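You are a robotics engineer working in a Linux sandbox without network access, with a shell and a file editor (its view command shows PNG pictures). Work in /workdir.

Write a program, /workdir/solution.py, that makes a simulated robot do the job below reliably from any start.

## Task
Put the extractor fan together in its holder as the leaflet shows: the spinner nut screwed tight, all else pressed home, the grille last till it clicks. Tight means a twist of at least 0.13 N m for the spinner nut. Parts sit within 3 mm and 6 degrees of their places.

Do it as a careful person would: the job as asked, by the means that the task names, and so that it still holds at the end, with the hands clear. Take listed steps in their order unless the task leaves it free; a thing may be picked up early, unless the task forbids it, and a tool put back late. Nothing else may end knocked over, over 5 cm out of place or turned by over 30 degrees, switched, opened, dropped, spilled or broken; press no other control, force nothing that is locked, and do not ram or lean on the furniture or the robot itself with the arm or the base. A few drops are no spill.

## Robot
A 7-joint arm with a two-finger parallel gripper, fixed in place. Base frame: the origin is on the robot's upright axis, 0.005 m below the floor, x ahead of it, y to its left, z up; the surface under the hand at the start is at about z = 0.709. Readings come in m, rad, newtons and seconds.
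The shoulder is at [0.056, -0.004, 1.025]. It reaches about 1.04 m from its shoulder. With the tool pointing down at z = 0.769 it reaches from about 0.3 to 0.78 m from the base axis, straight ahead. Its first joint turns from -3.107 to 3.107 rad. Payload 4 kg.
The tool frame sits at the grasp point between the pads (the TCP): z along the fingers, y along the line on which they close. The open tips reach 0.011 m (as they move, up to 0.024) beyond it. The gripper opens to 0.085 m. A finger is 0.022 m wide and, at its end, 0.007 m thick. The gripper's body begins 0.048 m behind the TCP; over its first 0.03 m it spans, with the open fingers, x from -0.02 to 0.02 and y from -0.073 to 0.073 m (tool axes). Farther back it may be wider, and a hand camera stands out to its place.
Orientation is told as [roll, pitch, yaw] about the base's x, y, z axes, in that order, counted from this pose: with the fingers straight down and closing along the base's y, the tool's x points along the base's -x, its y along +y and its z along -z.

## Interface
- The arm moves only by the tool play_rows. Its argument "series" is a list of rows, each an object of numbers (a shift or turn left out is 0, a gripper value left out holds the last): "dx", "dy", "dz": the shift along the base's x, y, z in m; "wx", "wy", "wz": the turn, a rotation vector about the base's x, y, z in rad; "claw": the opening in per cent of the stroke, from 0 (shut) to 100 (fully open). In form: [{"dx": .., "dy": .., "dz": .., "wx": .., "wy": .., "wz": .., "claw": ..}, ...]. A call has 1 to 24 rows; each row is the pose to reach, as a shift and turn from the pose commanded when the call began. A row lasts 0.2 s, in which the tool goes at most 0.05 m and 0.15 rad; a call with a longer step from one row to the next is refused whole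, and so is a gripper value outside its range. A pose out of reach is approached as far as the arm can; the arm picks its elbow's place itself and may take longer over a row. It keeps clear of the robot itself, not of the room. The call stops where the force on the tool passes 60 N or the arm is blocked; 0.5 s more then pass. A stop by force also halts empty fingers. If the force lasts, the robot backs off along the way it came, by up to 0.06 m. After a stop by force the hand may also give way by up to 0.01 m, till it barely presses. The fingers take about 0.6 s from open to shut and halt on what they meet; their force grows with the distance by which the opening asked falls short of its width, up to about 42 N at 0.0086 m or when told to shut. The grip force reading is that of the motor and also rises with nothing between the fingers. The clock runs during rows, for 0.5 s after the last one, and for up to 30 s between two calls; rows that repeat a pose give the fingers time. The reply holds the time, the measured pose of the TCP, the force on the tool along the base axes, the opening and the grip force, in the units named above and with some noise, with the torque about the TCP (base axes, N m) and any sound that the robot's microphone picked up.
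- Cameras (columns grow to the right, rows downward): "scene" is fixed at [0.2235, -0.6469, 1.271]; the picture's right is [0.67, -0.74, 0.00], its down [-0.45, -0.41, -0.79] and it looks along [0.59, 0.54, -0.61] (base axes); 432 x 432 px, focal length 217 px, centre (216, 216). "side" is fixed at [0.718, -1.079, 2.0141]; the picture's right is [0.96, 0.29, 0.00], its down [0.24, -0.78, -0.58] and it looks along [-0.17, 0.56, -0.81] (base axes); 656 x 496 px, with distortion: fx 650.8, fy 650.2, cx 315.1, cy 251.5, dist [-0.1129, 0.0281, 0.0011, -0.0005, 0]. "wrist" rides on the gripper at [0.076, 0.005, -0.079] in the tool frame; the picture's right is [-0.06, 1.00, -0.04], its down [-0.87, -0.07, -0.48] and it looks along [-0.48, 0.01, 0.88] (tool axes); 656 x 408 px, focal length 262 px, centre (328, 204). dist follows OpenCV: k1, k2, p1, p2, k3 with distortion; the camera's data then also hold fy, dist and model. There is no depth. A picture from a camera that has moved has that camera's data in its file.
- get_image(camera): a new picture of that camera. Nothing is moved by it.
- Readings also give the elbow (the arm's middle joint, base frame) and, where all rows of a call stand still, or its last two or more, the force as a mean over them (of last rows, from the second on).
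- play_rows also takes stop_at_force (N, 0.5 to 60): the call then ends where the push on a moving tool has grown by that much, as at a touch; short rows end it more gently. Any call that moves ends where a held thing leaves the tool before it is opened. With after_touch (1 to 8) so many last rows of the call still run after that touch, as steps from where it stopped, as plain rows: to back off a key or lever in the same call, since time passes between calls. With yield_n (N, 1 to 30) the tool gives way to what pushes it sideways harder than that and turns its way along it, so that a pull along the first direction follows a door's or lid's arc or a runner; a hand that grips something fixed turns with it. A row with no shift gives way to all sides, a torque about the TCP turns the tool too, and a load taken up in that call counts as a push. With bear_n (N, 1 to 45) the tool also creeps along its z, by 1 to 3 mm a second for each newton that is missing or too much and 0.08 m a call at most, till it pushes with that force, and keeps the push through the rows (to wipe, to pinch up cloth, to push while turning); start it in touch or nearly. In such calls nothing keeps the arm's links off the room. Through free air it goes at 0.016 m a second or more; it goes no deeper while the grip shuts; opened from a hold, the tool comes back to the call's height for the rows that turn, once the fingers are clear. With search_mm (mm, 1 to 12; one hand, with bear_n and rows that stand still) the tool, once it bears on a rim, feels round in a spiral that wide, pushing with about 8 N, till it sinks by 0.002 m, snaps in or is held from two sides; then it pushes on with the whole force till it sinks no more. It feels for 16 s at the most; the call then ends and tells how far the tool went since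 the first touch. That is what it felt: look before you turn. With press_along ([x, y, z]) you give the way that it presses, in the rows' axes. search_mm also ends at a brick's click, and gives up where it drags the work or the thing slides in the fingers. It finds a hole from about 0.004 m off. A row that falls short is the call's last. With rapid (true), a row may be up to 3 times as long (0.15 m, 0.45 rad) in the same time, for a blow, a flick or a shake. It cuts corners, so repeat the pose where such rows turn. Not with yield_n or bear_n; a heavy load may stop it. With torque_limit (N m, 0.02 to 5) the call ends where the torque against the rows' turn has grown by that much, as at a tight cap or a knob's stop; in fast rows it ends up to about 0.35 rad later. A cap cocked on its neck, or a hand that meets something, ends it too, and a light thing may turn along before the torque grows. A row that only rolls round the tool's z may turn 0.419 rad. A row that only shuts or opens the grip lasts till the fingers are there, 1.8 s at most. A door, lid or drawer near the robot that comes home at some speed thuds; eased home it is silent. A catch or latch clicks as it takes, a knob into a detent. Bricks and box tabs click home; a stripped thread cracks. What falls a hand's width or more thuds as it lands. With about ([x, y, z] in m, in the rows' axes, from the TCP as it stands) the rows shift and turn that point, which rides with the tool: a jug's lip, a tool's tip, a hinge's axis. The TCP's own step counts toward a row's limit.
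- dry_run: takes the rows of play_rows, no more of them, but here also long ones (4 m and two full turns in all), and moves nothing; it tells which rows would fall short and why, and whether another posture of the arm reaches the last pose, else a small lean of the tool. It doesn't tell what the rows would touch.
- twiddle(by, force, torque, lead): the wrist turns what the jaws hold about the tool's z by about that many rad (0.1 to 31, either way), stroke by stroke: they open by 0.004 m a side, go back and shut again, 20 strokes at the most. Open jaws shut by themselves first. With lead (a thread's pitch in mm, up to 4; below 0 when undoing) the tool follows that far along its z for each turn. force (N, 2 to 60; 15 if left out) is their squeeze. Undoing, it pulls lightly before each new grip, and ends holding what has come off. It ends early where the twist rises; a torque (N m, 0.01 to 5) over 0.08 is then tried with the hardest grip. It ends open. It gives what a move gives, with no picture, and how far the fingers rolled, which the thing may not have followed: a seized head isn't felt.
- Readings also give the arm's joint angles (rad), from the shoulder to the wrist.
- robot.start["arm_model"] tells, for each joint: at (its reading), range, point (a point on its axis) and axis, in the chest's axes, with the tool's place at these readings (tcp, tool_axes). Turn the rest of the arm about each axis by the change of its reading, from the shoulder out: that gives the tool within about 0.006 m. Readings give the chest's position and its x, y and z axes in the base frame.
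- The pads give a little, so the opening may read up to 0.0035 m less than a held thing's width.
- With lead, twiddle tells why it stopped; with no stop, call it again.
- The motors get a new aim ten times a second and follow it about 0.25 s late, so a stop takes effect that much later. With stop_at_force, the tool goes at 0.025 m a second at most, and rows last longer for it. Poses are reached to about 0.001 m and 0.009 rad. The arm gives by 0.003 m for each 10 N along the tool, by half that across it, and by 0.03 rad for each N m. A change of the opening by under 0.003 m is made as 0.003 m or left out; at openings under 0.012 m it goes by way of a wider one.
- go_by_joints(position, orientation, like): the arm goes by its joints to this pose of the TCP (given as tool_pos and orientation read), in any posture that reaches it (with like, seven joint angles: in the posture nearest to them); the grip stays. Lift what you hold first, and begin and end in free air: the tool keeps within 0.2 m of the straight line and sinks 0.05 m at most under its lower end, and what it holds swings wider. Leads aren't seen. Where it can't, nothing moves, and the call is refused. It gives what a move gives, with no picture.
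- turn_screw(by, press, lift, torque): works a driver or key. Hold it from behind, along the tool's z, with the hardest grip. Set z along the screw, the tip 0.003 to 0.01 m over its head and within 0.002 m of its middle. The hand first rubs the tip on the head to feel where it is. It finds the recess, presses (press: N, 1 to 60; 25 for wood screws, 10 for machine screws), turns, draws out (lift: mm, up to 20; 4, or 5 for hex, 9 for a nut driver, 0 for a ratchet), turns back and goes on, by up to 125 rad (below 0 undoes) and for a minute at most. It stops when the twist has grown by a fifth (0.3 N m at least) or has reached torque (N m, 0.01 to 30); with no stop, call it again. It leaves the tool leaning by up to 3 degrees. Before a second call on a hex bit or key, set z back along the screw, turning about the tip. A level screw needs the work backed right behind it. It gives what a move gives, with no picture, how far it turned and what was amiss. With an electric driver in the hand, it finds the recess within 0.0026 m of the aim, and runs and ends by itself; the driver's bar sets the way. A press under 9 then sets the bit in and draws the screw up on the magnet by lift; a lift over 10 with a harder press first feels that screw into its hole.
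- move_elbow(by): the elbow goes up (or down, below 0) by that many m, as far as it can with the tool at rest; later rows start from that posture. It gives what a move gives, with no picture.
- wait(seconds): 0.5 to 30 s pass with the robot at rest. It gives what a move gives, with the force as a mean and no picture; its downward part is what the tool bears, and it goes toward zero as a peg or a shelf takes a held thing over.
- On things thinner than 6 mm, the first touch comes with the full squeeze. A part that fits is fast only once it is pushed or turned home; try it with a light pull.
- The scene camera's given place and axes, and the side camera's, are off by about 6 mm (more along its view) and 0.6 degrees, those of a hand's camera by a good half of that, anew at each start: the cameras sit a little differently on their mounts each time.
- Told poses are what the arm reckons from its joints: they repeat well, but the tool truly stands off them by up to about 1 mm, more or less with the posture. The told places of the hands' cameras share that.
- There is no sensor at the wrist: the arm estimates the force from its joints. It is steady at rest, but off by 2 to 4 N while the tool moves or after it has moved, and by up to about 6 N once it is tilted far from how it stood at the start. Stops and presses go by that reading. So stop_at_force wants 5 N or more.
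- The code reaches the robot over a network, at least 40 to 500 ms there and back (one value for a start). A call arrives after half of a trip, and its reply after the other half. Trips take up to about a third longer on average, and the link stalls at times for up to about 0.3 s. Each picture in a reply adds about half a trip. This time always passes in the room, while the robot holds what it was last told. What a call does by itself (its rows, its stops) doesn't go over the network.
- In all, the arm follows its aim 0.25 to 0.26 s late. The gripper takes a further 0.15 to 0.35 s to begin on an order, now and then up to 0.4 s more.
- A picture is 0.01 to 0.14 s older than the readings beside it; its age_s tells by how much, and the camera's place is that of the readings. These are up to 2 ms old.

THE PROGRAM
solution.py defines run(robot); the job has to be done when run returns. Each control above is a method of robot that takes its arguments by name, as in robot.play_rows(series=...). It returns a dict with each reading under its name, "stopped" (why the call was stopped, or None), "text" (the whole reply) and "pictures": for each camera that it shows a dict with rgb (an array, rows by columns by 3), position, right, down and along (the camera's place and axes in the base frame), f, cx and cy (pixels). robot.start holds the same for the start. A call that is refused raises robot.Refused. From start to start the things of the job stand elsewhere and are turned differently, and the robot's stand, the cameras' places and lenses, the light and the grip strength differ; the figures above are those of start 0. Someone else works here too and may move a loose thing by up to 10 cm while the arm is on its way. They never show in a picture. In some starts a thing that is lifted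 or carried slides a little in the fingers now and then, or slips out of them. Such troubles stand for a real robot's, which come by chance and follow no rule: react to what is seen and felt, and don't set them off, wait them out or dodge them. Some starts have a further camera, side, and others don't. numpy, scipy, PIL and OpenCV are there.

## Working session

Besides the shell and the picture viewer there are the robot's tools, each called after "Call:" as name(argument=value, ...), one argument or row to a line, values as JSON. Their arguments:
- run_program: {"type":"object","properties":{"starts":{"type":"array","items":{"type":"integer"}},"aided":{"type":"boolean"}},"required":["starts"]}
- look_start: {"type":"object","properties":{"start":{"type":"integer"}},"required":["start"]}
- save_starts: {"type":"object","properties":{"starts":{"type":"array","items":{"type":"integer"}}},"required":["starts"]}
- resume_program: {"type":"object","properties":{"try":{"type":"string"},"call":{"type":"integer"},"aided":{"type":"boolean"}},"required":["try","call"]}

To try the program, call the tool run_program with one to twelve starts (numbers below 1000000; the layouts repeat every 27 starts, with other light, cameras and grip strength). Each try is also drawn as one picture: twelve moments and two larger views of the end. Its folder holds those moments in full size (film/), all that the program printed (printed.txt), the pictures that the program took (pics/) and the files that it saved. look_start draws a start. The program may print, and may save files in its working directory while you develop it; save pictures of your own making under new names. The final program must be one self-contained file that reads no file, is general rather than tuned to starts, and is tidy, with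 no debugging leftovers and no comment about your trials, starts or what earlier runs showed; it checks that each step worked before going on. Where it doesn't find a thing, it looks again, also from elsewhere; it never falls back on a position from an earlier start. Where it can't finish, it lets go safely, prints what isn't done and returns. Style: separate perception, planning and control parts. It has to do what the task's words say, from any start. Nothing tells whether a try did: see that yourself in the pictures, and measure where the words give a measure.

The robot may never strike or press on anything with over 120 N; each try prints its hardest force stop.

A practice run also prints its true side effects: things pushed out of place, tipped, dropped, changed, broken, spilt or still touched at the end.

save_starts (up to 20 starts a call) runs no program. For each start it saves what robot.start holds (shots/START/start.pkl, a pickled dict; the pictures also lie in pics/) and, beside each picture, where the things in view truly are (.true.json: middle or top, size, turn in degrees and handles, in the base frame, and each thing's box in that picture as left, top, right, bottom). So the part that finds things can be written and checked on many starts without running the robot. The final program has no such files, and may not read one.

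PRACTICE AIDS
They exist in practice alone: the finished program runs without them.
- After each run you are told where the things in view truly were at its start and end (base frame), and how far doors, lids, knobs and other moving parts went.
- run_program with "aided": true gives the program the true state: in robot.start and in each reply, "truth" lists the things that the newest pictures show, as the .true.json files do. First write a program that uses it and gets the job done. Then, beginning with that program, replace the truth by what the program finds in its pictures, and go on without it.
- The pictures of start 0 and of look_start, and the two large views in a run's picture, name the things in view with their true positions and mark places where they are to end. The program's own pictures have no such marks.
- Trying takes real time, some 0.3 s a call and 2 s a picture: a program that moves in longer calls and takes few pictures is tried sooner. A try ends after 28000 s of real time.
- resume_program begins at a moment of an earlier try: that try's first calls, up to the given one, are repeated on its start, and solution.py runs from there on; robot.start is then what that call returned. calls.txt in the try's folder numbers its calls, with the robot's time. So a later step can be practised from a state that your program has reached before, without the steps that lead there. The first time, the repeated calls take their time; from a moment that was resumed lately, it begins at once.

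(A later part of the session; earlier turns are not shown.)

```bash
cd /workdir && cat src/f_job.py
```

```text
# ======================================================================================
# The job
# ======================================================================================

HOME_FORCE = 46


def slanted(towards, angle):
    """A line of sight that leans from straight down towards a level direction."""
    return np.sin(angle) * unit(towards * [1, 1, 0]) - np.cos(angle) * Z


class Scout:
    """Moves the camera about, and keeps the scene up to date."""

    def __init__(self, arm):
        self.arm, self.tuning = arm, Tuning()
        self.scene = self.planner = None
        self.overviews = []

    def look(self):
        return View(self.arm.picture(), self.arm.pose, self.arm.gap, self.tuning)

    def travel(self, target, load=None):
        self.arm.swing(self.planner.way(self.arm.joints, target, self.arm.gap, load), target)

    def look_at(self, target, direction, distance, yaws=None):
        self.travel(self.planner.viewpoint(target, direction, distance, self.arm.joints, yaws))
        return self.look()

    def rebuild(self, housing, kit, error=np.eye(4)):
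        """Set the scene up anew for a pose and scale of the housing and a further error of the camera."""
        moved = Tuning(self.tuning.mount @ error)
        self.tuning = learn_colours([view.retuned(moved) for view in self.overviews], housing, kit)
        self.overviews = [view.retuned(self.tuning) for view in self.overviews]
        table = Table(housing, housing[2, 3] - PLATE_HEIGHT * kit.tall, self.overviews)
        self.scene = Scene(kit, housing, table)
        self.planner = Planner(self.arm.kinematics, self.scene, self.arm.camera[:3, 3])

    def overlook(self, azimuth, height):
        """Look down from that height, as far out as the arm easily gets."""
        kinematics = self.arm.kinematics
        poses = (shift([*kinematics.shoulder[:2], height]) @ turn(Z * azimuth) @ shift(radius * X) @ tool_axes(np.pi, 0.4)
                 for radius in np.arange(0.5, 0.3, -0.02))
        pose = next((pose for pose in poses if kinematics.posture(pose) is not None), None)
        if pose is not None:
            self.arm.swing(kinematics.route(self.arm.joints, kinematics.posture(pose)), pose)
        return self.look()

    def find_housing(self):
        """Sweep round until the housing shows, then place it from two sides."""
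        first_height = self.arm.pose[2, 3]
        level = first_height - 0.27
        for rise, azimuth in itertools.product((0, 0.07), (-0.3, 0.4, -1.0, 1.1, 0.05, -0.65, 0.75, -1.6, 1.7)):
            view = self.overlook(azimuth, first_height + rise)
            if (pixels := spot_housing(view, level)) is not None:
                bearing = self.arm.kinematics.azimuth(view.on_level(pixels, level).mean(0))
                self.overviews = [view] + [self.overlook(bearing + aside, first_height + rise) for aside in (-0.17, 0.17)]
                if found := triangulate_housing(self.overviews, level):
                    housing, wide, error = found
                    return self.rebuild(housing, Kit(wide, wide), error)
        raise Setback("the housing is nowhere to be seen")

    def survey(self, depth=-0.09):
        """Views of the table from end to end."""
        table = self.scene.table
        return [self.look_at(apply(table.frame, (x, depth, 0)), -Z, 0.38) for x in (-0.44, -0.22, 0, 0.22, 0.44)]

    def touch(self, point, margin):
        """The height of the surface at about that point, as the shut fingertips feel it."""
        arm = self.arm
        poses = (shift(point) @ tool_axes(arm.kinematics.azimuth(point) + np.pi + yaw) @ shift(-tip_reach(0) * Z)
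                 for yaw in (0, 1.5, -1.5))
        pose = max(poses, key=lambda pose: self.planner.hand_fits(lifted(pose, 0.005), 0, {}))
        above = lifted(pose, self.planner.travel_level - point[2])
        self.travel(above)
        arm.move_to(lifted(pose, margin))
        if not arm.feel_down(2 * margin):
            raise Setback("the fingertips met no surface")
        height = arm.pose[2, 3] - tip_reach(0)
        arm.move_to(above)
        return height

    def measure_workplace(self):
        """Find housing, table and camera error from views all round, and the heights by touch."""
        self.find_housing()
        self.overviews += self.survey()
        self.rebuild(self.scene.housing, self.scene.kit)
        middle, close = self.scene.housing[:3, 3], []
        for spin, pitch, distance in ((-2.2, 0, 0.19), (-1.1, 0.5, 0.14), (0, 0, 0.15), (1.1, -0.1, 0.19), (2.2, 0.4, 0.14)):
            yaw = self.arm.kinematics.azimuth(middle) + np.pi + spin
            close.append(self.look_at(middle, tool_axes(yaw, pitch)[:3, :3] @ SIGHT, distance, [yaw]))
        housing, wide, error = triangulate_housing(self.overviews[:3] + close, middle[2])
        self.rebuild(housing, Kit(wide, wide), error)

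        def fit(level_spread, tall_spread):
            views = self.overviews[:3] + [view.retuned(self.tuning) for view in close]
            self.rebuild(*calibrate(views, self.scene.housing, self.scene.kit, level_spread, tall_spread))

        fit(5 * MM, 0.1)
        housing, kit = self.scene.housing, self.scene.kit
        self.arm.set_gap(0)
        plate = self.touch(apply(housing, kit.metres((50, -55, 0))), 0.008)
        table = self.touch(self.planner.barest_spot(), 0.025)
        self.arm.set_gap(FULL_GAP)
        self.rebuild(lifted(housing, plate - housing[2, 3]), Kit(kit.wide, (plate - table) / PLATE_HEIGHT))
        fit(0.001 * MM, 0.00001)
        self.search(self.overviews[3:])
        self.planner.map_backdrop()

    def search(self, views):
        """Find the parts that are missing in the views."""
        for part in SEARCH_ORDER:
            if part not in self.scene.poses() and (pose := search_part(part, views, self.scene)) is not None:
                self.scene.loose[part] = pose

    def review(self, view):
        """Follow the loose parts that the view shows to be no longer where they were."""
        scene, view = self.scene, view.behind([self.scene.holder_cloud(0)])
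        for part, pose in scene.loose.items():
            if has_moved(part, scene.kit, view, pose, 8 * MM):
                found = search_part(part, [view], scene, scene.place(part, pose))
                scene.loose[part] = pose if found is None else found

    def locate(self, part):
        """A view from over the part: where it was, or else wherever a new survey finds it."""
        scene = self.scene
        for depth in (None, -0.14, 0.0):
            if depth is not None:
                self.search(self.survey(depth))
            if part in scene.loose:
                place = scene.place(part, scene.loose.pop(part))
                view = self.look_at(place, -Z, 0.26)
                self.review(view)
                if (pose := search_part(part, [view], scene, place)) is not None:
                    scene.loose[part] = pose
                    return view
        raise Setback("it is nowhere to be seen")

    def inspect(self, part):
        """Find out exactly how the part lies. Returns the views of it."""
        scene, kit = self.scene, self.scene.kit
        self.arm.set_gap(FULL_GAP)
        views = [self.locate(part).behind([scene.holder_cloud(0)])]
        pose = scene.loose[part]
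        middle = apply(pose, kit.middle(part))
        sides = [scene.housing[:3, 3] - middle + 0.2 * (middle - self.arm.kinematics.shoulder)]
        if part in MARKED:
            sides = [sign * pose[:3, k] for k in (1, 2) for sign in (1, -1) if abs(pose[2, k]) < 0.5]
        for side in sides:
            views.append(self.look_at(middle, slanted(side, 0.75 if part in MARKED else 0.5), max(0.2, 2.3 * kit.span(part)))
                         .behind([scene.holder_cloud(0)]))
            pose, score = find_pose(part, kit, views, scene.place(part, pose))
            if part in MARKED and marked_face(part, kit, views, pose)[0] > 0.14:
                break
        if any(has_moved(part, kit, view, pose, 4 * MM) for view in views):
            raise Setback("it moved while being looked at")
        scene.loose[part] = right_way_up(part, scene, views, pose) if part in MARKED else pose
        return views


class Fitter:
    """Takes the parts, stands them up where needed, and fits them."""

    def __init__(self, arm, scout):
        self.arm, self.scout, self.scene, self.planner = arm, scout, scout.scene, scout.planner
        self.kit = self.scene.kit
        self.held = None        # the pose of the part in the tool frame

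    def install(self, part):
        """Bring the part home, trying afresh after setbacks."""
        move = None
        for _ in range(8):
            try:
                views = self.scout.inspect(part)
                move = self.planner.next_move(part)
                self.pick(part, move, views)
                if move.mounts:
                    return self.mount(part, move)
                self.put_down(part, move.target)
            except Setback as setback:
                print(f"{part.name}: {setback}; trying again")
                self.let_go(part, move)
        raise Setback(f"the {part.name} could not be fitted")

    def pick(self, part, move, views):
        arm, scene = self.arm, self.scene
        pose = scene.loose[part]
        arm.set_gap(move.opening)
        self.scout.travel(lifted(pose @ move.hold, HOVER))
        view = self.scout.look().behind([scene.holder_cloud(0)])
        if has_moved(part, self.kit, view, pose, 3 * MM):
            raise Setback("it is no longer where it was")
        pose, _ = refine_pose(part, self.kit, views + [view], pose)
        arm.move_to(pose @ move.hold, step=0.005, stop_at_force=10)
        arm.expect_at(pose @ move.hold, 3 * MM)
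        arm.grip(move.width)
        del scene.loose[part]
        self.held = shift(apply(inverse(arm.pose), (pose @ move.hold)[:3, 3]) * [1, 0, 1]) @ inverse(move.hold)
        if move.mounts:
            self.held, _ = track_held(part, self.kit, self.scout.look(), self.held, on_table=True)
        arm.move_by(HOVER * Z, step=0.015)

    def carry(self, part, target, rise):
        """Bring the part over the target pose, and see how it sits in the fingers there. Returns the view."""
        load = apply(self.held, self.kit.shape(part).edges[0][::3])
        self.scout.travel(lifted(target @ inverse(self.held), rise), load)
        view = self.scout.look()
        self.held, _ = track_held(part, self.kit, view, self.held)
        return view

    def put_down(self, part, target):
        arm = self.arm
        self.carry(part, target, HOVER)
        arm.move_to(lifted(target @ inverse(self.held), 0.03), step=0.015)
        arm.feel_down(0.022, force=8, step=0.005) or arm.feel_down(0.0085)
        self.scene.loose[part] = target
        self.release(0.014, HOVER)

    def release(self, play, rise):
        self.arm.set_gap(self.arm.gap + play)
        self.arm.move_by(rise * Z, step=0.02)

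    def let_go(self, part, move):
        """Get the hand empty and clear after a setback."""
        arm = self.arm
        if arm.held_gap:
            try:
                arm.move_by(max(0.0, self.headroom(part)) * Z, step=0.015)
                for target in self.planner.set_downs(part, move.target, inverse(self.held), move.width, arm.pose):
                    return self.put_down(part, target)
            except Setback as setback:
                print(f"{part.name}: {setback}")
        if arm.held_gap:
            arm.held_gap = None
            arm.feel_down(arm.pose[2, 3] - self.scene.table.level, force=8, step=0.005)
        self.release(0.007, max(0.0, self.headroom(part)))

    def headroom(self, part):
        """How far the hand has to rise to be clear of the fan with that part in it."""
        top = self.scene.seat(part)[2, 3] + part.height * self.kit.tall
        return max(self.planner.travel_level, top + 0.01) + 0.03 - self.arm.pose[2, 3]

    def mount(self, part, move):
        arm, scene = self.arm, self.scene
        seat = inverse(scene.housing) @ move.target
        mouth = part.entry * self.kit.tall
        for _ in range(3):
            home = self.line_up(part, seat, mouth + 4 * MM)
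            arm.sounds.clear()
            if self.screw_on(home, mouth) if part is NUT else self.push_in(home, mouth):
                break
            arm.move_by(0.015 * Z, step=0.005)
        else:
            raise Setback("it did not find its way in")
        self.release(0.007, self.headroom(part))
        if not arm.heard_snap():
            self.press_on_top(part, home)
        scene.fitted.append(part)

    def line_up(self, part, seat, rise):
        """Hold the part that high over its seat. Returns the tool's pose for when it is home."""
        arm, scene = self.arm, self.scene
        target = scene.housing @ seat
        view = self.carry(part, target, self.planner.travel_level - target[2, 3])
        if part is not GRILLE:
            scene.housing = track_housing(scene, view, [apply(arm.pose @ self.held, self.kit.shape(part).corners)])
        home = scene.housing @ seat @ inverse(self.held)
        askew = norm(self.held[:2, 3]) > 1.5 * MM or angle_between(self.held[:3, 2], -Z) > 0.05
        if (part is NUT and askew) or not self.planner.hand_fits(lifted(home, 1.5 * MM), arm.gap, scene.poses()):
            raise Setback("it has slid too far in the fingers")
        arm.move_to(lifted(home, rise), step=0.012)
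        arm.settle_at(lifted(home, rise))
        return home

    def push_in(self, home, mouth):
        """Feel the part into its seat and press it home. Tells whether it found its way in."""
        arm, unloaded = self.arm, self.arm.force
        arm.feel_down(mouth + 5 * MM, force=7)
        if arm.pose[2, 3] - home[2, 3] > mouth - 2.5 * MM:
            arm.feel_round(12, 4)
            arm.ease_off(unloaded)
        if arm.pose[2, 3] - home[2, 3] > mouth - 2 * MM:
            return False
        if not arm.heard_snap():
            arm.press_down(arm.pose[2, 3] - home[2, 3], HOME_FORCE)
        arm.ease_off(unloaded)
        return True

    def screw_on(self, home, mouth):
        arm = self.arm
        arm.feel_down(mouth + 5 * MM)
        arm.held_gap = None
        for _ in range(8):
            arm.call("twiddle", by=25, force=20, torque=0.2, lead=1.25)
            if arm.stopped:
                break
        arm.move_to(shift(home[:3, 3]) @ tool_axes(heading(-arm.pose[:, 0])))
        arm.grip(NUT.hold_width * self.kit.wide)
        arm.held_gap = None
        if not arm.move_by(rotvec=-0.9 * Z, turn_step=0.04, torque_limit=0.45):
            raise Setback("it did not get tight")
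        return True

    def press_on_top(self, part, home):
        """Press a part home with the fingertips, and check how high it stands then."""
        arm = self.arm
        gap = 0.012 if part is IMPELLER else 0.0
        top = apply(self.scene.seat(part), self.kit.metres((0, 0, part.height)))
        pose = shift(top) @ tool_axes(heading(-home[:, 0])) @ shift(-tip_reach(gap) * Z)
        arm.set_gap(gap)
        self.scout.travel(lifted(pose, arm.pose[2, 3] - pose[2, 3]))
        arm.move_to(lifted(pose, 0.012), step=0.012)
        arm.feel_down(0.02)
        if part is not NUT:
            unloaded = arm.force
            arm.press_down(arm.pose[2, 3] - pose[2, 3], HOME_FORCE)
            arm.ease_off(unloaded)
        proud = arm.pose[2, 3] - pose[2, 3]
        arm.move_by(self.headroom(part) * Z, step=0.02)
        if abs(proud) > 2 * MM and not arm.heard_snap():
            raise Setback(f"its top is {proud / MM:.1f} mm off")


def run(robot):
    arm = Arm(robot)
    scout = Scout(arm)
    try:
        scout.measure_workplace()
        fitter = Fitter(arm, scout)
        for part in LEAFLET_ORDER:
            fitter.install(part)
        arm.move_by(0.05 * Z)
    except Setback as setback:
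        fitted = scout.scene.fitted if scout.scene else []
        print(f"Stopped, as {setback}. Not fitted:", ", ".join(part.name for part in LEAFLET_ORDER if part not in fitted))
    else:
        print("The fan is assembled.")
```

```bash
cd /workdir && cat src/c1_view.py src/c2_housing.py
```

```text
# ======================================================================================
# Perception: pictures of the hand's camera
# ======================================================================================

HUES = {"blue": (221, 22, 0.38), "orange": (28, 17, 0.42), "red": (0, 18, 0.38)}    # middle, spread, least saturation


@dataclass(frozen=True, eq=False)
class Tuning:
    """What is learnt about camera and light: the error of its told pose, and two colours."""
    mount: np.ndarray = field(default_factory=lambda: np.eye(4))
    white: np.ndarray = field(default_factory=lambda: np.full(3, 180.0))
    table: np.ndarray = field(default_factory=lambda: np.zeros(3))


def chroma_of(colours):
    logs = np.log(colours + 6)
    return logs - logs.mean(-1, keepdims=True)


def grown(mask, pixels):
    """The mask widened by so many pixels, or narrowed if they are negative."""
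    disc = cv2.getStructuringElement(cv2.MORPH_ELLIPSE, (2 * abs(pixels) + 1,) * 2)
    return (cv2.dilate if pixels > 0 else cv2.erode)(mask.astype(np.uint8), disc) > 0


def sample(image, pixels, smoothly=cv2.INTER_LINEAR):
    """The image's values at a list or a table of pixel positions."""
    if len(pixels) == 0:
        return np.zeros((0, *image.shape[2:]))
    table = np.asarray(pixels, np.float32).reshape(len(pixels), -1, 2)
    values = cv2.remap(np.asarray(image, np.float32), table[..., 0], table[..., 1], smoothly)
    return values.reshape(np.shape(pixels)[:-1] + image.shape[2:])


def blobs_of(mask, least_area):
    """The convex outlines of a mask's patches."""
    outlines = cv2.findContours(mask.astype(np.uint8), cv2.RETR_EXTERNAL, cv2.CHAIN_APPROX_SIMPLE)[0]
    return [hull for hull in map(cv2.convexHull, outlines) if cv2.contourArea(hull) >= least_area]


def camera_of(picture):
    return frame(np.transpose([picture["right"], picture["down"], picture["along"]]), picture["position"])


class View:
    """One picture, with the pose of the tool and the fingers' gap at that moment."""

    def __init__(self, picture, tool, gap, tuning):
        self.picture, self.tool, self.gap, self.tuning = picture, tool, gap, tuning
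        self.rgb = np.asarray(picture["rgb"], np.float32)
        self.camera = camera_of(picture) @ tuning.mount
        self.to_camera, self.eye = inverse(self.camera), self.camera[:3, 3]
        self.focal, self.centre = picture["f"], np.array([picture["cx"], picture["cy"]]) - 0.5

    def retuned(self, tuning):
        return View(self.picture, self.tool, self.gap, tuning)

    def flatten(self, local):
        """Pixel positions of points in the camera's frame."""
        return self.centre + self.focal * local[..., :2] / np.maximum(local[..., 2:], 0.005)

    def pixels(self, points):
        return self.flatten(apply(self.to_camera, points))

    def values(self, image, points):
        return sample(image, self.pixels(points))

    def on_level(self, pixels, level):
        """Where the rays through pixels meet a horizontal plane."""
        rays = (pixels - self.centre) / self.focal @ self.camera[:3, :2].T + self.camera[:3, 2]
        return self.eye + rays * (level - self.eye[2]) / np.minimum(rays[..., 2:], -0.01)

    def mask_of(self, clouds):
        """The pixels that the convex hulls of some clouds of points cover."""
        mask = np.zeros(self.rgb.shape[:2], np.uint8)
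        for cloud in clouds:
            cv2.fillConvexPoly(mask, cv2.convexHull(np.round(8 * self.pixels(cloud)).astype(np.int32)), 1, shift=3)
        return mask > 0

    def silhouette(self, pieces, pose):
        return self.mask_of(apply(pose, np.vstack(piece.rings())) for piece in pieces)

    @cached_property
    def clear(self):
        """The pixels that the hand does not cover."""
        hand = grown(self.silhouette(hand_blocks(self.gap)[:11], self.tool), 4)
        return np.pad(~hand[3:-3, 3:-3], 3)

    def behind(self, clouds):
        """The same view, but blind where some clouds of points cover it."""
        view = copy(self)
        view.clear = self.clear & ~grown(self.mask_of(clouds), 2)
        return view

    def shows(self, pixels):
        return sample(self.clear, pixels) > 0.5

    @cached_property
    def smooth(self):
        return cv2.GaussianBlur(self.rgb, (0, 0), 0.7)

    @cached_property
    def chroma(self):
        return chroma_of(self.smooth)

    @cached_property
    def hsv(self):
        """Hue in degrees, saturation, and brightness as a share of white."""
        return cv2.split(cv2.cvtColor(np.float32(self.smooth / self.tuning.white), cv2.COLOR_RGB2HSV))

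    @cached_property
    def tints(self):
        """For each colour's name, the pixels that have it."""
        hue, saturation, light = self.hsv
        white, table = chroma_of(self.tuning.white), chroma_of(self.tuning.table)
        chroma = cv2.GaussianBlur(self.chroma, (0, 0), 0.8)
        greenness, table_greenness = (chroma - white)[..., 1], (table - white)[1]
        neutral = (greenness < 0.4 * table_greenness) & (saturation < 0.36)
        cool = (chroma - white) @ (Z - X) > 0.03
        tints = {name: (np.abs(wrap(hue - middle, 360)) < spread) & (saturation > least) & (light > 0.1)
                 for name, (middle, spread, least) in HUES.items()}
        tints.update(metal=~tints["orange"], white=(saturation < 0.14) & (light > 0.6) & (greenness < 0.5 * table_greenness), grey=neutral & cool & (light < 0.9),
                     black=(neutral & (light < 0.8)) | (light < 0.33 * max(self.tuning.table / self.tuning.white)),
                     green=(greenness > table_greenness + 0.07) & (np.abs(hue - 130) < 35),
                     table=(norm(chroma - table) < 0.11) & ~neutral & (light > 0.15))
        return {**tints, "marked": ~tints["table"]}

    @cached_property
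    def edginess(self):
        """From 0 to 1, how clearly the colour changes along each of eight directions."""
        right, down = (cv2.Sobel(self.smooth, -1, *order, scale=1 / 8) for order in ((1, 0), (0, 1)))
        slopes = np.array([norm(cv2.addWeighted(right, np.cos(a), down, np.sin(a), 0)) for a in np.arange(8) * np.pi / 8])
        slopes = np.maximum(slopes - np.roll(slopes, 4, 0), 0)
        return slopes / (slopes + 6)

    def edge_offsets(self, pixels, normals, reach):
        """How far along its normal each pixel has a colour edge nearby, and how strong that is."""
        steps = np.arange(-reach - 1, reach + 1.01, 0.5)
        across = pixels[:, None] + normals[:, None] * steps[:, None]
        tangents = normals[:, None, ::-1] * [1, -1]
        profiles = np.mean([sample(self.rgb, across + k * tangents, cv2.INTER_CUBIC) for k in (-1, 0, 1)], 0)
        slopes = norm(profiles[:, 2:] - profiles[:, :-2])
        before, here, after, steps = slopes[:, :-2], slopes[:, 1:-1], slopes[:, 2:], steps[2:-2]
        peaks = here * (here > before) * (here >= after)
        best = np.arange(len(pixels)), (peaks * np.exp(-(steps / reach) ** 2)).argmax(1)
        fraction = (after - before)[best] / np.maximum((2 * here - before - after)[best], 1e-3)
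        return steps[best[1]] + 0.25 * np.clip(fraction, -1, 1), peaks[best]

    def outline(self, shape, to_camera):
        """The shape's edge points in sight, with their pixels and their normals in the picture."""
        points, along = shape.visible_edges(inverse(to_camera)[:3, 3])
        pixels = self.flatten(apply(to_camera, points))
        normals = unit(self.flatten(apply(to_camera, points + 0.1 * MM * along)) - pixels)[:, ::-1] * [1, -1]
        seen = self.shows(pixels)
        return points[seen], pixels[seen], normals[seen]


def fit_edges(views, shape, to_camera, spread, reaches=(3, 2, 1.5, 1.5)):
    """Fit the parameters of to_camera(parameters, view), zero at first, to the edges in the views.

    The spread tells how far each may stray. Returns them, and the share of the edges that show.
    """
    spread = np.asarray(spread, float)
    parameters = np.zeros(len(spread))
    for reach in reaches:
        rows = [np.zeros((0, len(spread) + 2))]
        for view in views:
            points, pixels, normals = view.outline(shape, to_camera(parameters, view))
            if len(points):
                nudged = (view.flatten(apply(to_camera(parameters + step, view), points))
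                          for step in 1e-3 * np.diag(spread))
                slopes = [1e3 * ((moved - pixels) * normals).sum(1) for moved in nudged]
                rows.append(np.transpose([*view.edge_offsets(pixels, normals, reach), *slopes]))
        rows = np.vstack(rows)
        if len(rows) < 10:
            return parameters, 0.0
        offsets, strengths, slopes = rows[:, 0], np.minimum(rows[:, 1] / 20, 1), rows[:, 2:]
        step = np.zeros(len(spread))
        for softness in np.linspace(reach, reach / 4, 8):
            weighted = slopes.T * strengths / (1 + ((offsets - slopes @ step) / softness) ** 2)
            step = np.linalg.solve(weighted @ slopes + np.eye(len(spread)), weighted @ offsets - parameters / spread)
        parameters = parameters + step * spread
    return parameters, float(np.mean(strengths * (np.abs(offsets - slopes @ step) < 0.9)))


def nudge(parameters):
    """A small motion from three shifts and a rotation vector."""
    return shift(parameters[:3]) @ turn(parameters[3:6])


# ======================================================================================
# Perception: the housing and the table
# ======================================================================================

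MOUNT_SPREAD = np.array([4 * MM, 4 * MM, 6 * MM, 0.008, 0.008, 0.008])


def spot_housing(view, level):
    """The pixels of the blue and the orange socket, if the view shows the housing near that level."""
    kit = Kit()
    warmth = np.uint8(np.clip(128 + 60 * (view.chroma[..., 0] - view.chroma[..., 2]), 0, 255))
    warmer = (np.float32(warmth) - cv2.medianBlur(warmth, 41)) / 60 * view.clear
    plate = kit.metres([(x, y, 0) for x in (-62, -50, 50, 62) for y in (-62, -50, 50, 62)])
    duct = kit.drum(34, -20, 0).rings()[0]
    sockets, walls = [], []
    for part, contrast in ((TIMER, -warmer), (TERMINAL, warmer)):
        blobs = [blob for least in (0.15, 0.3, 0.5) for blob in blobs_of(contrast > least, 50)]
        boxes = [cv2.minAreaRect(np.float32(view.on_level(blob[:, 0], level)[:, :2])) for blob in blobs]
        sockets.append([(np.array([*middle, level]), max(sides) / (part.body[0] + 8) / MM)
                        for middle, sides, _ in boxes if 0.25 < min(sides) / max(sides) < 0.8])
        corners = kit.socket(part, 2).rings()[0]
        walls.append((np.linspace(corners, np.roll(corners, 1, 0), 8).reshape(-1, 3), grown(contrast > 0.15, 1)))
    best, best_score = None, 0.5
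    for (blue, blue_scale), (orange, orange_scale) in itertools.product(*sockets):
        scale = norm(blue - orange) / (2 * TIMER.seat[0] * MM)
        if 0.55 < scale < 1.8 and max(abs(blue_scale / scale - 1), abs(orange_scale / scale - 1)) < 0.2:
            pose = shift((blue + orange) / 2) @ turn(Z * heading(blue - orange)) @ frame(scale * np.eye(3))
            plate_light, duct_light = (view.values(view.hsv[2], apply(pose, points)) for points in (plate, duct))
            score = np.mean(plate_light > 1.7 * np.percentile(duct_light, 30))
            score *= np.prod([view.values(tinted, apply(pose, wall)).mean() for wall, tinted in walls])
            if score > best_score:
                best, best_score = view.pixels([blue, orange]), score
    return best


def triangulate_housing(views, level):
    """A first pose and width of the housing, and the camera's error, from views that show it."""
    spots = [(view, pixels) for view in views if (pixels := spot_housing(view, level)) is not None]
    if len(spots) < 2:
        return None
    sockets = np.array([TIMER.seat, TERMINAL.seat]) + 4 * Z

    def misfit(guess):
        points = apply(shift(guess[:3]) @ turn(Z * guess[3]), sockets * guess[4] * MM)
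        errors = [view.flatten(apply(inverse(view.camera @ nudge(guess[5:])), points)) - pixels for view, pixels in spots]
        return np.r_[np.ravel(errors), (guess[4] - 1) / 0.2, guess[5:] / MOUNT_SPREAD]

    blue, orange = (spots[0][0].on_level(pixel, level) for pixel in spots[0][1])
    guess = np.r_[(blue + orange) / 2, heading(blue - orange), 1, np.zeros(6)]
    guess = least_squares(misfit, guess, loss="soft_l1", x_scale=0.01).x
    return shift(guess[:3]) @ turn(Z * guess[3]), guess[4] * MM, nudge(guess[5:])


def calibrate(views, housing, kit, level_spread, tall_spread):
    """Fit the housing's pose, the kit's scale and the camera's error to close views all round."""
    def to_camera(guess, view):
        stretch = frame(np.diag(1 + guess[[4, 4, 5]]))
        return inverse(view.camera @ nudge(guess[6:])) @ housing @ shift(guess[:3]) @ turn(Z * guess[3]) @ stretch

    spread = [5 * MM, 5 * MM, level_spread, 0.05, 0.03, tall_spread, *MOUNT_SPREAD]
    guess, support = fit_edges(views, kit.housing, to_camera, spread, (3, 3, 2, 2, 1.5, 1.5))
    if support < 0.4:
        raise Setback("the housing does not match its drawing")
    kit = Kit(kit.wide * (1 + guess[4]), kit.tall * (1 + guess[5]))
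    return housing @ shift(guess[:3]) @ turn(Z * guess[3]), kit, nudge(guess[6:])


def learn_colours(views, housing, kit):
    """The views' tuning, with the white of the housing's plate and the colour of the table round it."""
    plate = [(x, y, 0) for x in (-62, -50, 50, 62) for y in (-62, -50, 50, 62)]
    table = [(x, y, -PLATE_HEIGHT) for x in range(-300, 301, 15) for y in range(-150, 91, 15) if abs(x) > 130]
    colours = []
    for points in (plate, table):
        spots = [view.pixels(apply(housing, kit.metres(points))) for view in views]
        colours.append(np.vstack([sample(view.smooth, pixels)[view.shows(pixels)] for view, pixels in zip(views, spots)]))
    chromas = chroma_of(colours[1])
    alike = max((norm(chromas - chroma) < 0.05 for chroma in chromas[::10]), key=np.sum)
    return Tuning(views[0].tuning.mount, np.median(colours[0], 0), np.median(colours[1][alike], 0))


class Table:
    """A map of the table top, as a grid of cells in the housing's axes."""
    CELL = 0.004
    CORNER = np.array([-0.9, -0.5])

    def __init__(self, housing, level, views):
        self.level = level
        self.frame = frame(housing[:3, :3], [*housing[:2, 3], level])
        xs, ys = np.meshgrid(*(np.arange(end, -end, self.CELL) for end in self.CORNER))
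        self.cells = apply(self.frame, np.dstack([xs, ys, 0 * xs]))
        seen = [grown(grown(view.values(view.tints["table"] & view.clear, self.cells) > 0.5, -2), 2) for view in views]
        _, patches, stats, _ = cv2.connectedComponentsWithStats(np.uint8(np.any(seen, 0)))
        self.bare = patches == 1 + stats[1:, cv2.CC_STAT_AREA].argmax()
        self.empty = self.bare & (np.sum(seen, 0) > 0.7 * np.sum([view.values(view.clear, self.cells) for view in views], 0))
        outline = cv2.convexHull(cv2.findNonZero(np.uint8(self.bare)))
        self.top = cv2.fillConvexPoly(np.zeros(xs.shape, np.uint8), outline, 1) > 0

    def values(self, grid, points):
        return sample(grid, (apply(inverse(self.frame), points)[..., :2] - self.CORNER) / self.CELL)
```

```bash
cd /workdir && cat src/c3_parts.py
```

```text
# ======================================================================================
# Perception: the loose parts
# ======================================================================================

UPRIGHT, ON_SIDE, ON_END, ON_HEAD = np.eye(4), turn(X * np.pi / 2), turn(Y * np.pi / 2), turn(X * np.pi)
MARKED = (TIMER, TERMINAL)      # a label or screws tell their top
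SEARCH_ORDER = (GRILLE, IMPELLER, TIMER, TERMINAL, NUT, MOTOR, CAPACITOR, SENSOR)
FAIR_LIKENESS = 0.25


@dataclass
class Scene:
    """What is known of the workplace."""
    kit: Kit
    housing: np.ndarray
    table: Table
    loose: dict = field(default_factory=dict)
    fitted: list = field(default_factory=list)

    def seat(self, part):
        return self.housing @ self.kit.seat(part)

    def holder_cloud(self, depth):
        return apply(self.housing, np.vstack(self.kit.block(HOLDER_HALF, HOLDER_HALF, -depth, 0).rings()))

    def poses(self):
        return {**self.loose, **{part: self.seat(part) for part in self.fitted}}

    def cloud(self, part):
        return apply(self.poses()[part], self.kit.shape(part).corners)

    def place(self, part, pose):
        """The spot on the table under the part's middle."""
        return np.array([*apply(pose, self.kit.middle(part))[:2], self.table.level])


def likely_places(part, views, scene):
    """Spots on the table with a patch of the part's colour and about its size, the best first."""
    table, kit = scene.table, scene.kit
    covers = [scene.holder_cloud(PLATE_HEIGHT)] + [scene.cloud(other) for other in scene.loose if other is not part]
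    cells = table.cells + 1.4 * kit.middle(part)
    tinted, seen = 0, 0
    for view in views:
        clear, pixels = view.behind(covers).clear, view.pixels(cells)
        tinted, seen = tinted + sample(view.tints[part.colours[0]] & clear, pixels), seen + sample(clear, pixels)
    share = np.float32(tinted / np.maximum(seen, 1) * grown(table.top, -2))
    size = (0.5 if part is GRILLE else 0.3) * kit.span(part) / table.CELL
    score = cv2.GaussianBlur(share, (0, 0), size) - cv2.GaussianBlur(share, (0, 0), 2.5 * size)
    score *= np.minimum(cv2.GaussianBlur(np.float32(table.bare), (0, 0), 2.5 * size + 3) / 0.45, 1) ** 2
    peaks = (score == cv2.dilate(score, np.ones((9, 9)))) & (score > 0.03)
    return table.cells[peaks][np.argsort(-score[peaks])]


def rests_of(part):
    """The ways a part can lie, each with the turn after which it looks the same."""
    if part is GRILLE:
        return [(UPRIGHT, np.pi / 2)]
    if part is IMPELLER:
        return [(UPRIGHT, np.pi / 3), (ON_HEAD, np.pi / 3)]
    if part.symmetry:
        return [(UPRIGHT, np.pi), (ON_SIDE, np.pi), (ON_END, np.pi)]
    return [(UPRIGHT, 0), (ON_SIDE, 2 * np.pi)] + [(ON_HEAD, 0)] * (part is not MOTOR)


def likeness(part, kit, views, pose, offsets=np.zeros((1, 3))):
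    """From 0 to 1, how much the views look like the part at the pose shifted by each offset."""
    shape = kit.shape(part)
    edges, paint, spill = ([np.zeros((1, len(offsets)))] for _ in range(3))
    for view in views:
        to_camera = view.to_camera @ pose

        def at(points, aside=0):
            moved = view.flatten(apply(to_camera, points)[:, None] + offsets @ view.camera[:3, :3]) + aside
            moved = np.clip(np.rint(moved), 0, np.array(view.clear.shape[::-1]) - 1).astype(int)
            return moved[..., 1], moved[..., 0]

        points, pixels, normals = view.outline(shape, to_camera)
        if len(points) < 8:
            continue
        directions = np.rint(np.arctan2(normals[:, 1], normals[:, 0]) * 8 / np.pi).astype(int) % 8
        edges.append(view.edginess[(directions[:, None], *at(points))])
        beside = view.clear & ~grown(view.silhouette(shape.solids, pose), 2)
        for aside in (4 * normals, -4 * normals):
            outside = sample(beside, pixels + aside) > 0.5
            spill.append(view.tints[part.colours[0]][at(points[outside], aside[outside, None])])
        points, numbers = shape.visible_skin(inverse(to_camera)[:3, 3])
        colours = np.take(part.colours, numbers, mode="clip")
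        if part in MARKED:
            colours = np.where(points[:, 2] > 1.9 * kit.middle(part)[2], "marked", colours)
        shown = view.shows(view.pixels(apply(pose, points)))
        paint += [view.tints[colour][at(points[shown & (colours == colour)])] for colour in set(colours)]
    edges, paint, spill = (np.vstack(shares).mean(0) for shares in (edges, paint, spill))
    return edges * (0.1 + 0.9 * paint) * (1 - 0.6 * spill)


def find_pose(part, kit, views, place, rounds=3):
    """The best fitting pose of the part resting near a place, and its likeness."""
    reach = max(13.5 * MM, 0.2 * kit.span(part))
    steps = np.arange(-reach, reach + MM, 1.5 * MM)
    offsets = np.array([(x, y, 0) for x in steps for y in steps])
    fits = []
    for rest, period in rests_of(part):
        yaws = np.arange(0, period + 1e-6, min(4.5 * MM / kit.span(part), 0.25))
        poses = [kit.resting(part, turn(Z * yaw) @ rest, place) for yaw in yaws]
        scores = np.array([likeness(part, kit, views, pose, offsets) for pose in poses])
        best_yaw, best_offset = np.unravel_index(scores.argmax(), scores.shape)
        fits.append(refine_pose(part, kit, views, shift(offsets[best_offset]) @ poses[best_yaw]))
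    pose, score = max(fits, key=lambda fit: fit[1])
    found = np.array([*apply(pose, kit.middle(part))[:2], place[2]])
    if rounds > 1 and norm(found - place) > 9 * MM:
        return find_pose(part, kit, views, found, rounds - 1)
    return pose, score


def refine_pose(part, kit, views, pose):
    """Slide and turn a resting part onto its edges in the views. Returns the pose and its likeness."""
    def moved(guess):
        return shift([*guess[:2], 0]) @ turned(pose, Z * guess[2], apply(pose, kit.middle(part)))

    spinning = part in (MOTOR, NUT, SENSOR) and abs(pose[2, 2]) > 0.5
    guess, _ = fit_edges(views, kit.shape(part), lambda guess, view: view.to_camera @ moved(guess),
                         (3 * MM, 3 * MM, 1e-6 if spinning else 0.1), (3, 2, 1.5))
    return moved(guess), float(likeness(part, kit, views, moved(guess))[0])


def has_moved(part, kit, view, pose, tolerance):
    """Whether the view shows enough of the part's place to tell that it is not there."""
    pixels = view.pixels(apply(pose, kit.shape(part).edges[0]))
    if view.shows(pixels).mean() < 0.6:
        return False
    seen, score = refine_pose(part, kit, [view], pose)
    return score < 0.6 * FAIR_LIKENESS or norm(apply(seen, kit.middle(part)) - apply(pose, kit.middle(part))) > tolerance


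def marking(part, kit, view, pose, normal):
    """How much the colour varies along a long face of a box, or None if the view misses that face."""
    half = kit.metres(part.body) / 2
    centre = kit.middle(part) + normal * half
    if unit(view.eye - apply(pose, centre)) @ pose[:3, :3] @ normal < 0.42:
        return None
    strip = [[centre + half * (along * X + across * np.cross(normal, X)) for across in (-0.25, 0, 0.25)]
             for along in np.linspace(-0.8, 0.8, 33)]
    pixels = view.pixels(apply(pose, strip))
    if not view.shows(pixels).all():
        return None
    colours = sample(view.smooth, pixels).mean(1)
    trend = np.polynomial.polynomial.polyvander(np.linspace(-1, 1, len(colours)), 1)
    ripple = colours - trend @ np.linalg.lstsq(trend, colours, rcond=None)[0]
    return float(norm(ripple.std(0)) / (colours.mean() + 25))


def search_part(part, views, scene, expected=None):
    """The pose of a loose part anywhere in the views, or None. The expected place is tried first."""
    best, best_score = None, FAIR_LIKENESS
    for place in itertools.chain([] if expected is None else [expected], likely_places(part, views, scene)[:6]):
        showing = [view.behind([scene.holder_cloud(0)]) for view in views if view.shows(view.pixels([place]))[0]]
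        nearest = sorted(showing, key=lambda view: norm(view.eye - place))[:3]
        pose, score = find_pose(part, scene.kit, nearest, place)
        if score > best_score:
            best, best_score = pose, score
        if best_score > 0.38:
            break
    return best


def marked_face(part, kit, views, pose):
    """The long face of a box that most likely is marked: the marking's strength, and the face's normal.

    A face that no view shows counts as faintly marked, the one on the table least so.
    """
    faces = []
    for normal in (Y, -Y, Z, -Z):
        strengths = [mark for view in views if (mark := marking(part, kit, view, pose, normal)) is not None]
        faces.append((np.mean(strengths) if strengths else 0.07 + 0.015 * pose[2, :3] @ normal, normal))
    return max(faces, key=lambda face: face[0])


def right_way_up(part, scene, views, pose):
    """The box's pose with its z out of the marked face."""
    _, normal = marked_face(part, scene.kit, views, pose)
    attitude = pose @ frame(np.c_[X, np.cross(normal, X), normal])
    return refine_pose(part, scene.kit, views, scene.kit.resting(part, attitude, scene.place(part, pose)))[0]


def track_held(part, kit, view, held, on_table=False):
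    """The pose in the tool frame of a part between the pads. Once lifted, it mostly slides downwards."""
    down = unit(-view.tool[2, :3] * [1, 0, 1])
    pads = frame(np.c_[np.cross(Y, down), Y, down], (tip_reach(view.gap) - 0.006) * Z)
    twist = 0.02 if part in (GRILLE, IMPELLER) else 0.001

    def slid(motion, pose):
        return pads @ nudge(motion) @ inverse(pads) @ pose

    def refined(pose, spread):
        motion, support = fit_edges([view], kit.shape(part), lambda guess, _: view.to_camera @ view.tool @ slid(guess, pose), spread)
        return slid(motion, pose), support

    if on_table:
        return refined(held, [(0.3 if part is GRILLE else 2) * MM, 0.1 * MM, 0.01 * MM, 0.001, 0.001, twist])
    slides = np.array([(x, 0, z) for x in np.arange(-6, 6.1) for z in np.arange(-4, 12.1, 0.5)]) * MM
    pitches = np.arange(-0.42, 0.43, 0.06)
    poses = [slid([0, 0, 0, 0, pitch, 0], held) for pitch in pitches]
    offsets = slides @ pads[:3, :3].T
    scores = np.array([likeness(part, kit, [view], view.tool @ pose, offsets @ view.tool[:3, :3].T) for pose in poses])
    oddness = np.interp(slides[:, 0] / MM, (-2, 0, 2), (0.7, 0, 0.7)) + np.interp(slides[:, 2] / MM, (-2, 0, 2), (0.5, 0, 0.15))
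    oddness = oddness + np.interp(pitches, (-0.1, 0, 0.1), (0.6, 0, 0.6))[:, None]
    best_pitch, best_slide = np.unravel_index((scores / (1 + oddness)).argmax(), scores.shape)
    return refined(shift(offsets[best_slide]) @ poses[best_pitch], [0.1 * MM, 0.1 * MM, MM, 0.001, 0.005, twist])


def track_housing(scene, view, covers=()):
    """The housing's pose by a view; it has some play in its holder."""
    view = view.behind([*covers, *(scene.cloud(part) for part in scene.fitted)])

    def moved(guess):
        return scene.housing @ shift([*guess[:2], 0]) @ turn(Z * guess[2])

    guess, support = fit_edges([view], scene.kit.housing, lambda guess, _: view.to_camera @ moved(guess), (0.3 * MM, 0.3 * MM, 0.003))
    return moved(guess) if support > 0.45 else scene.housing
```

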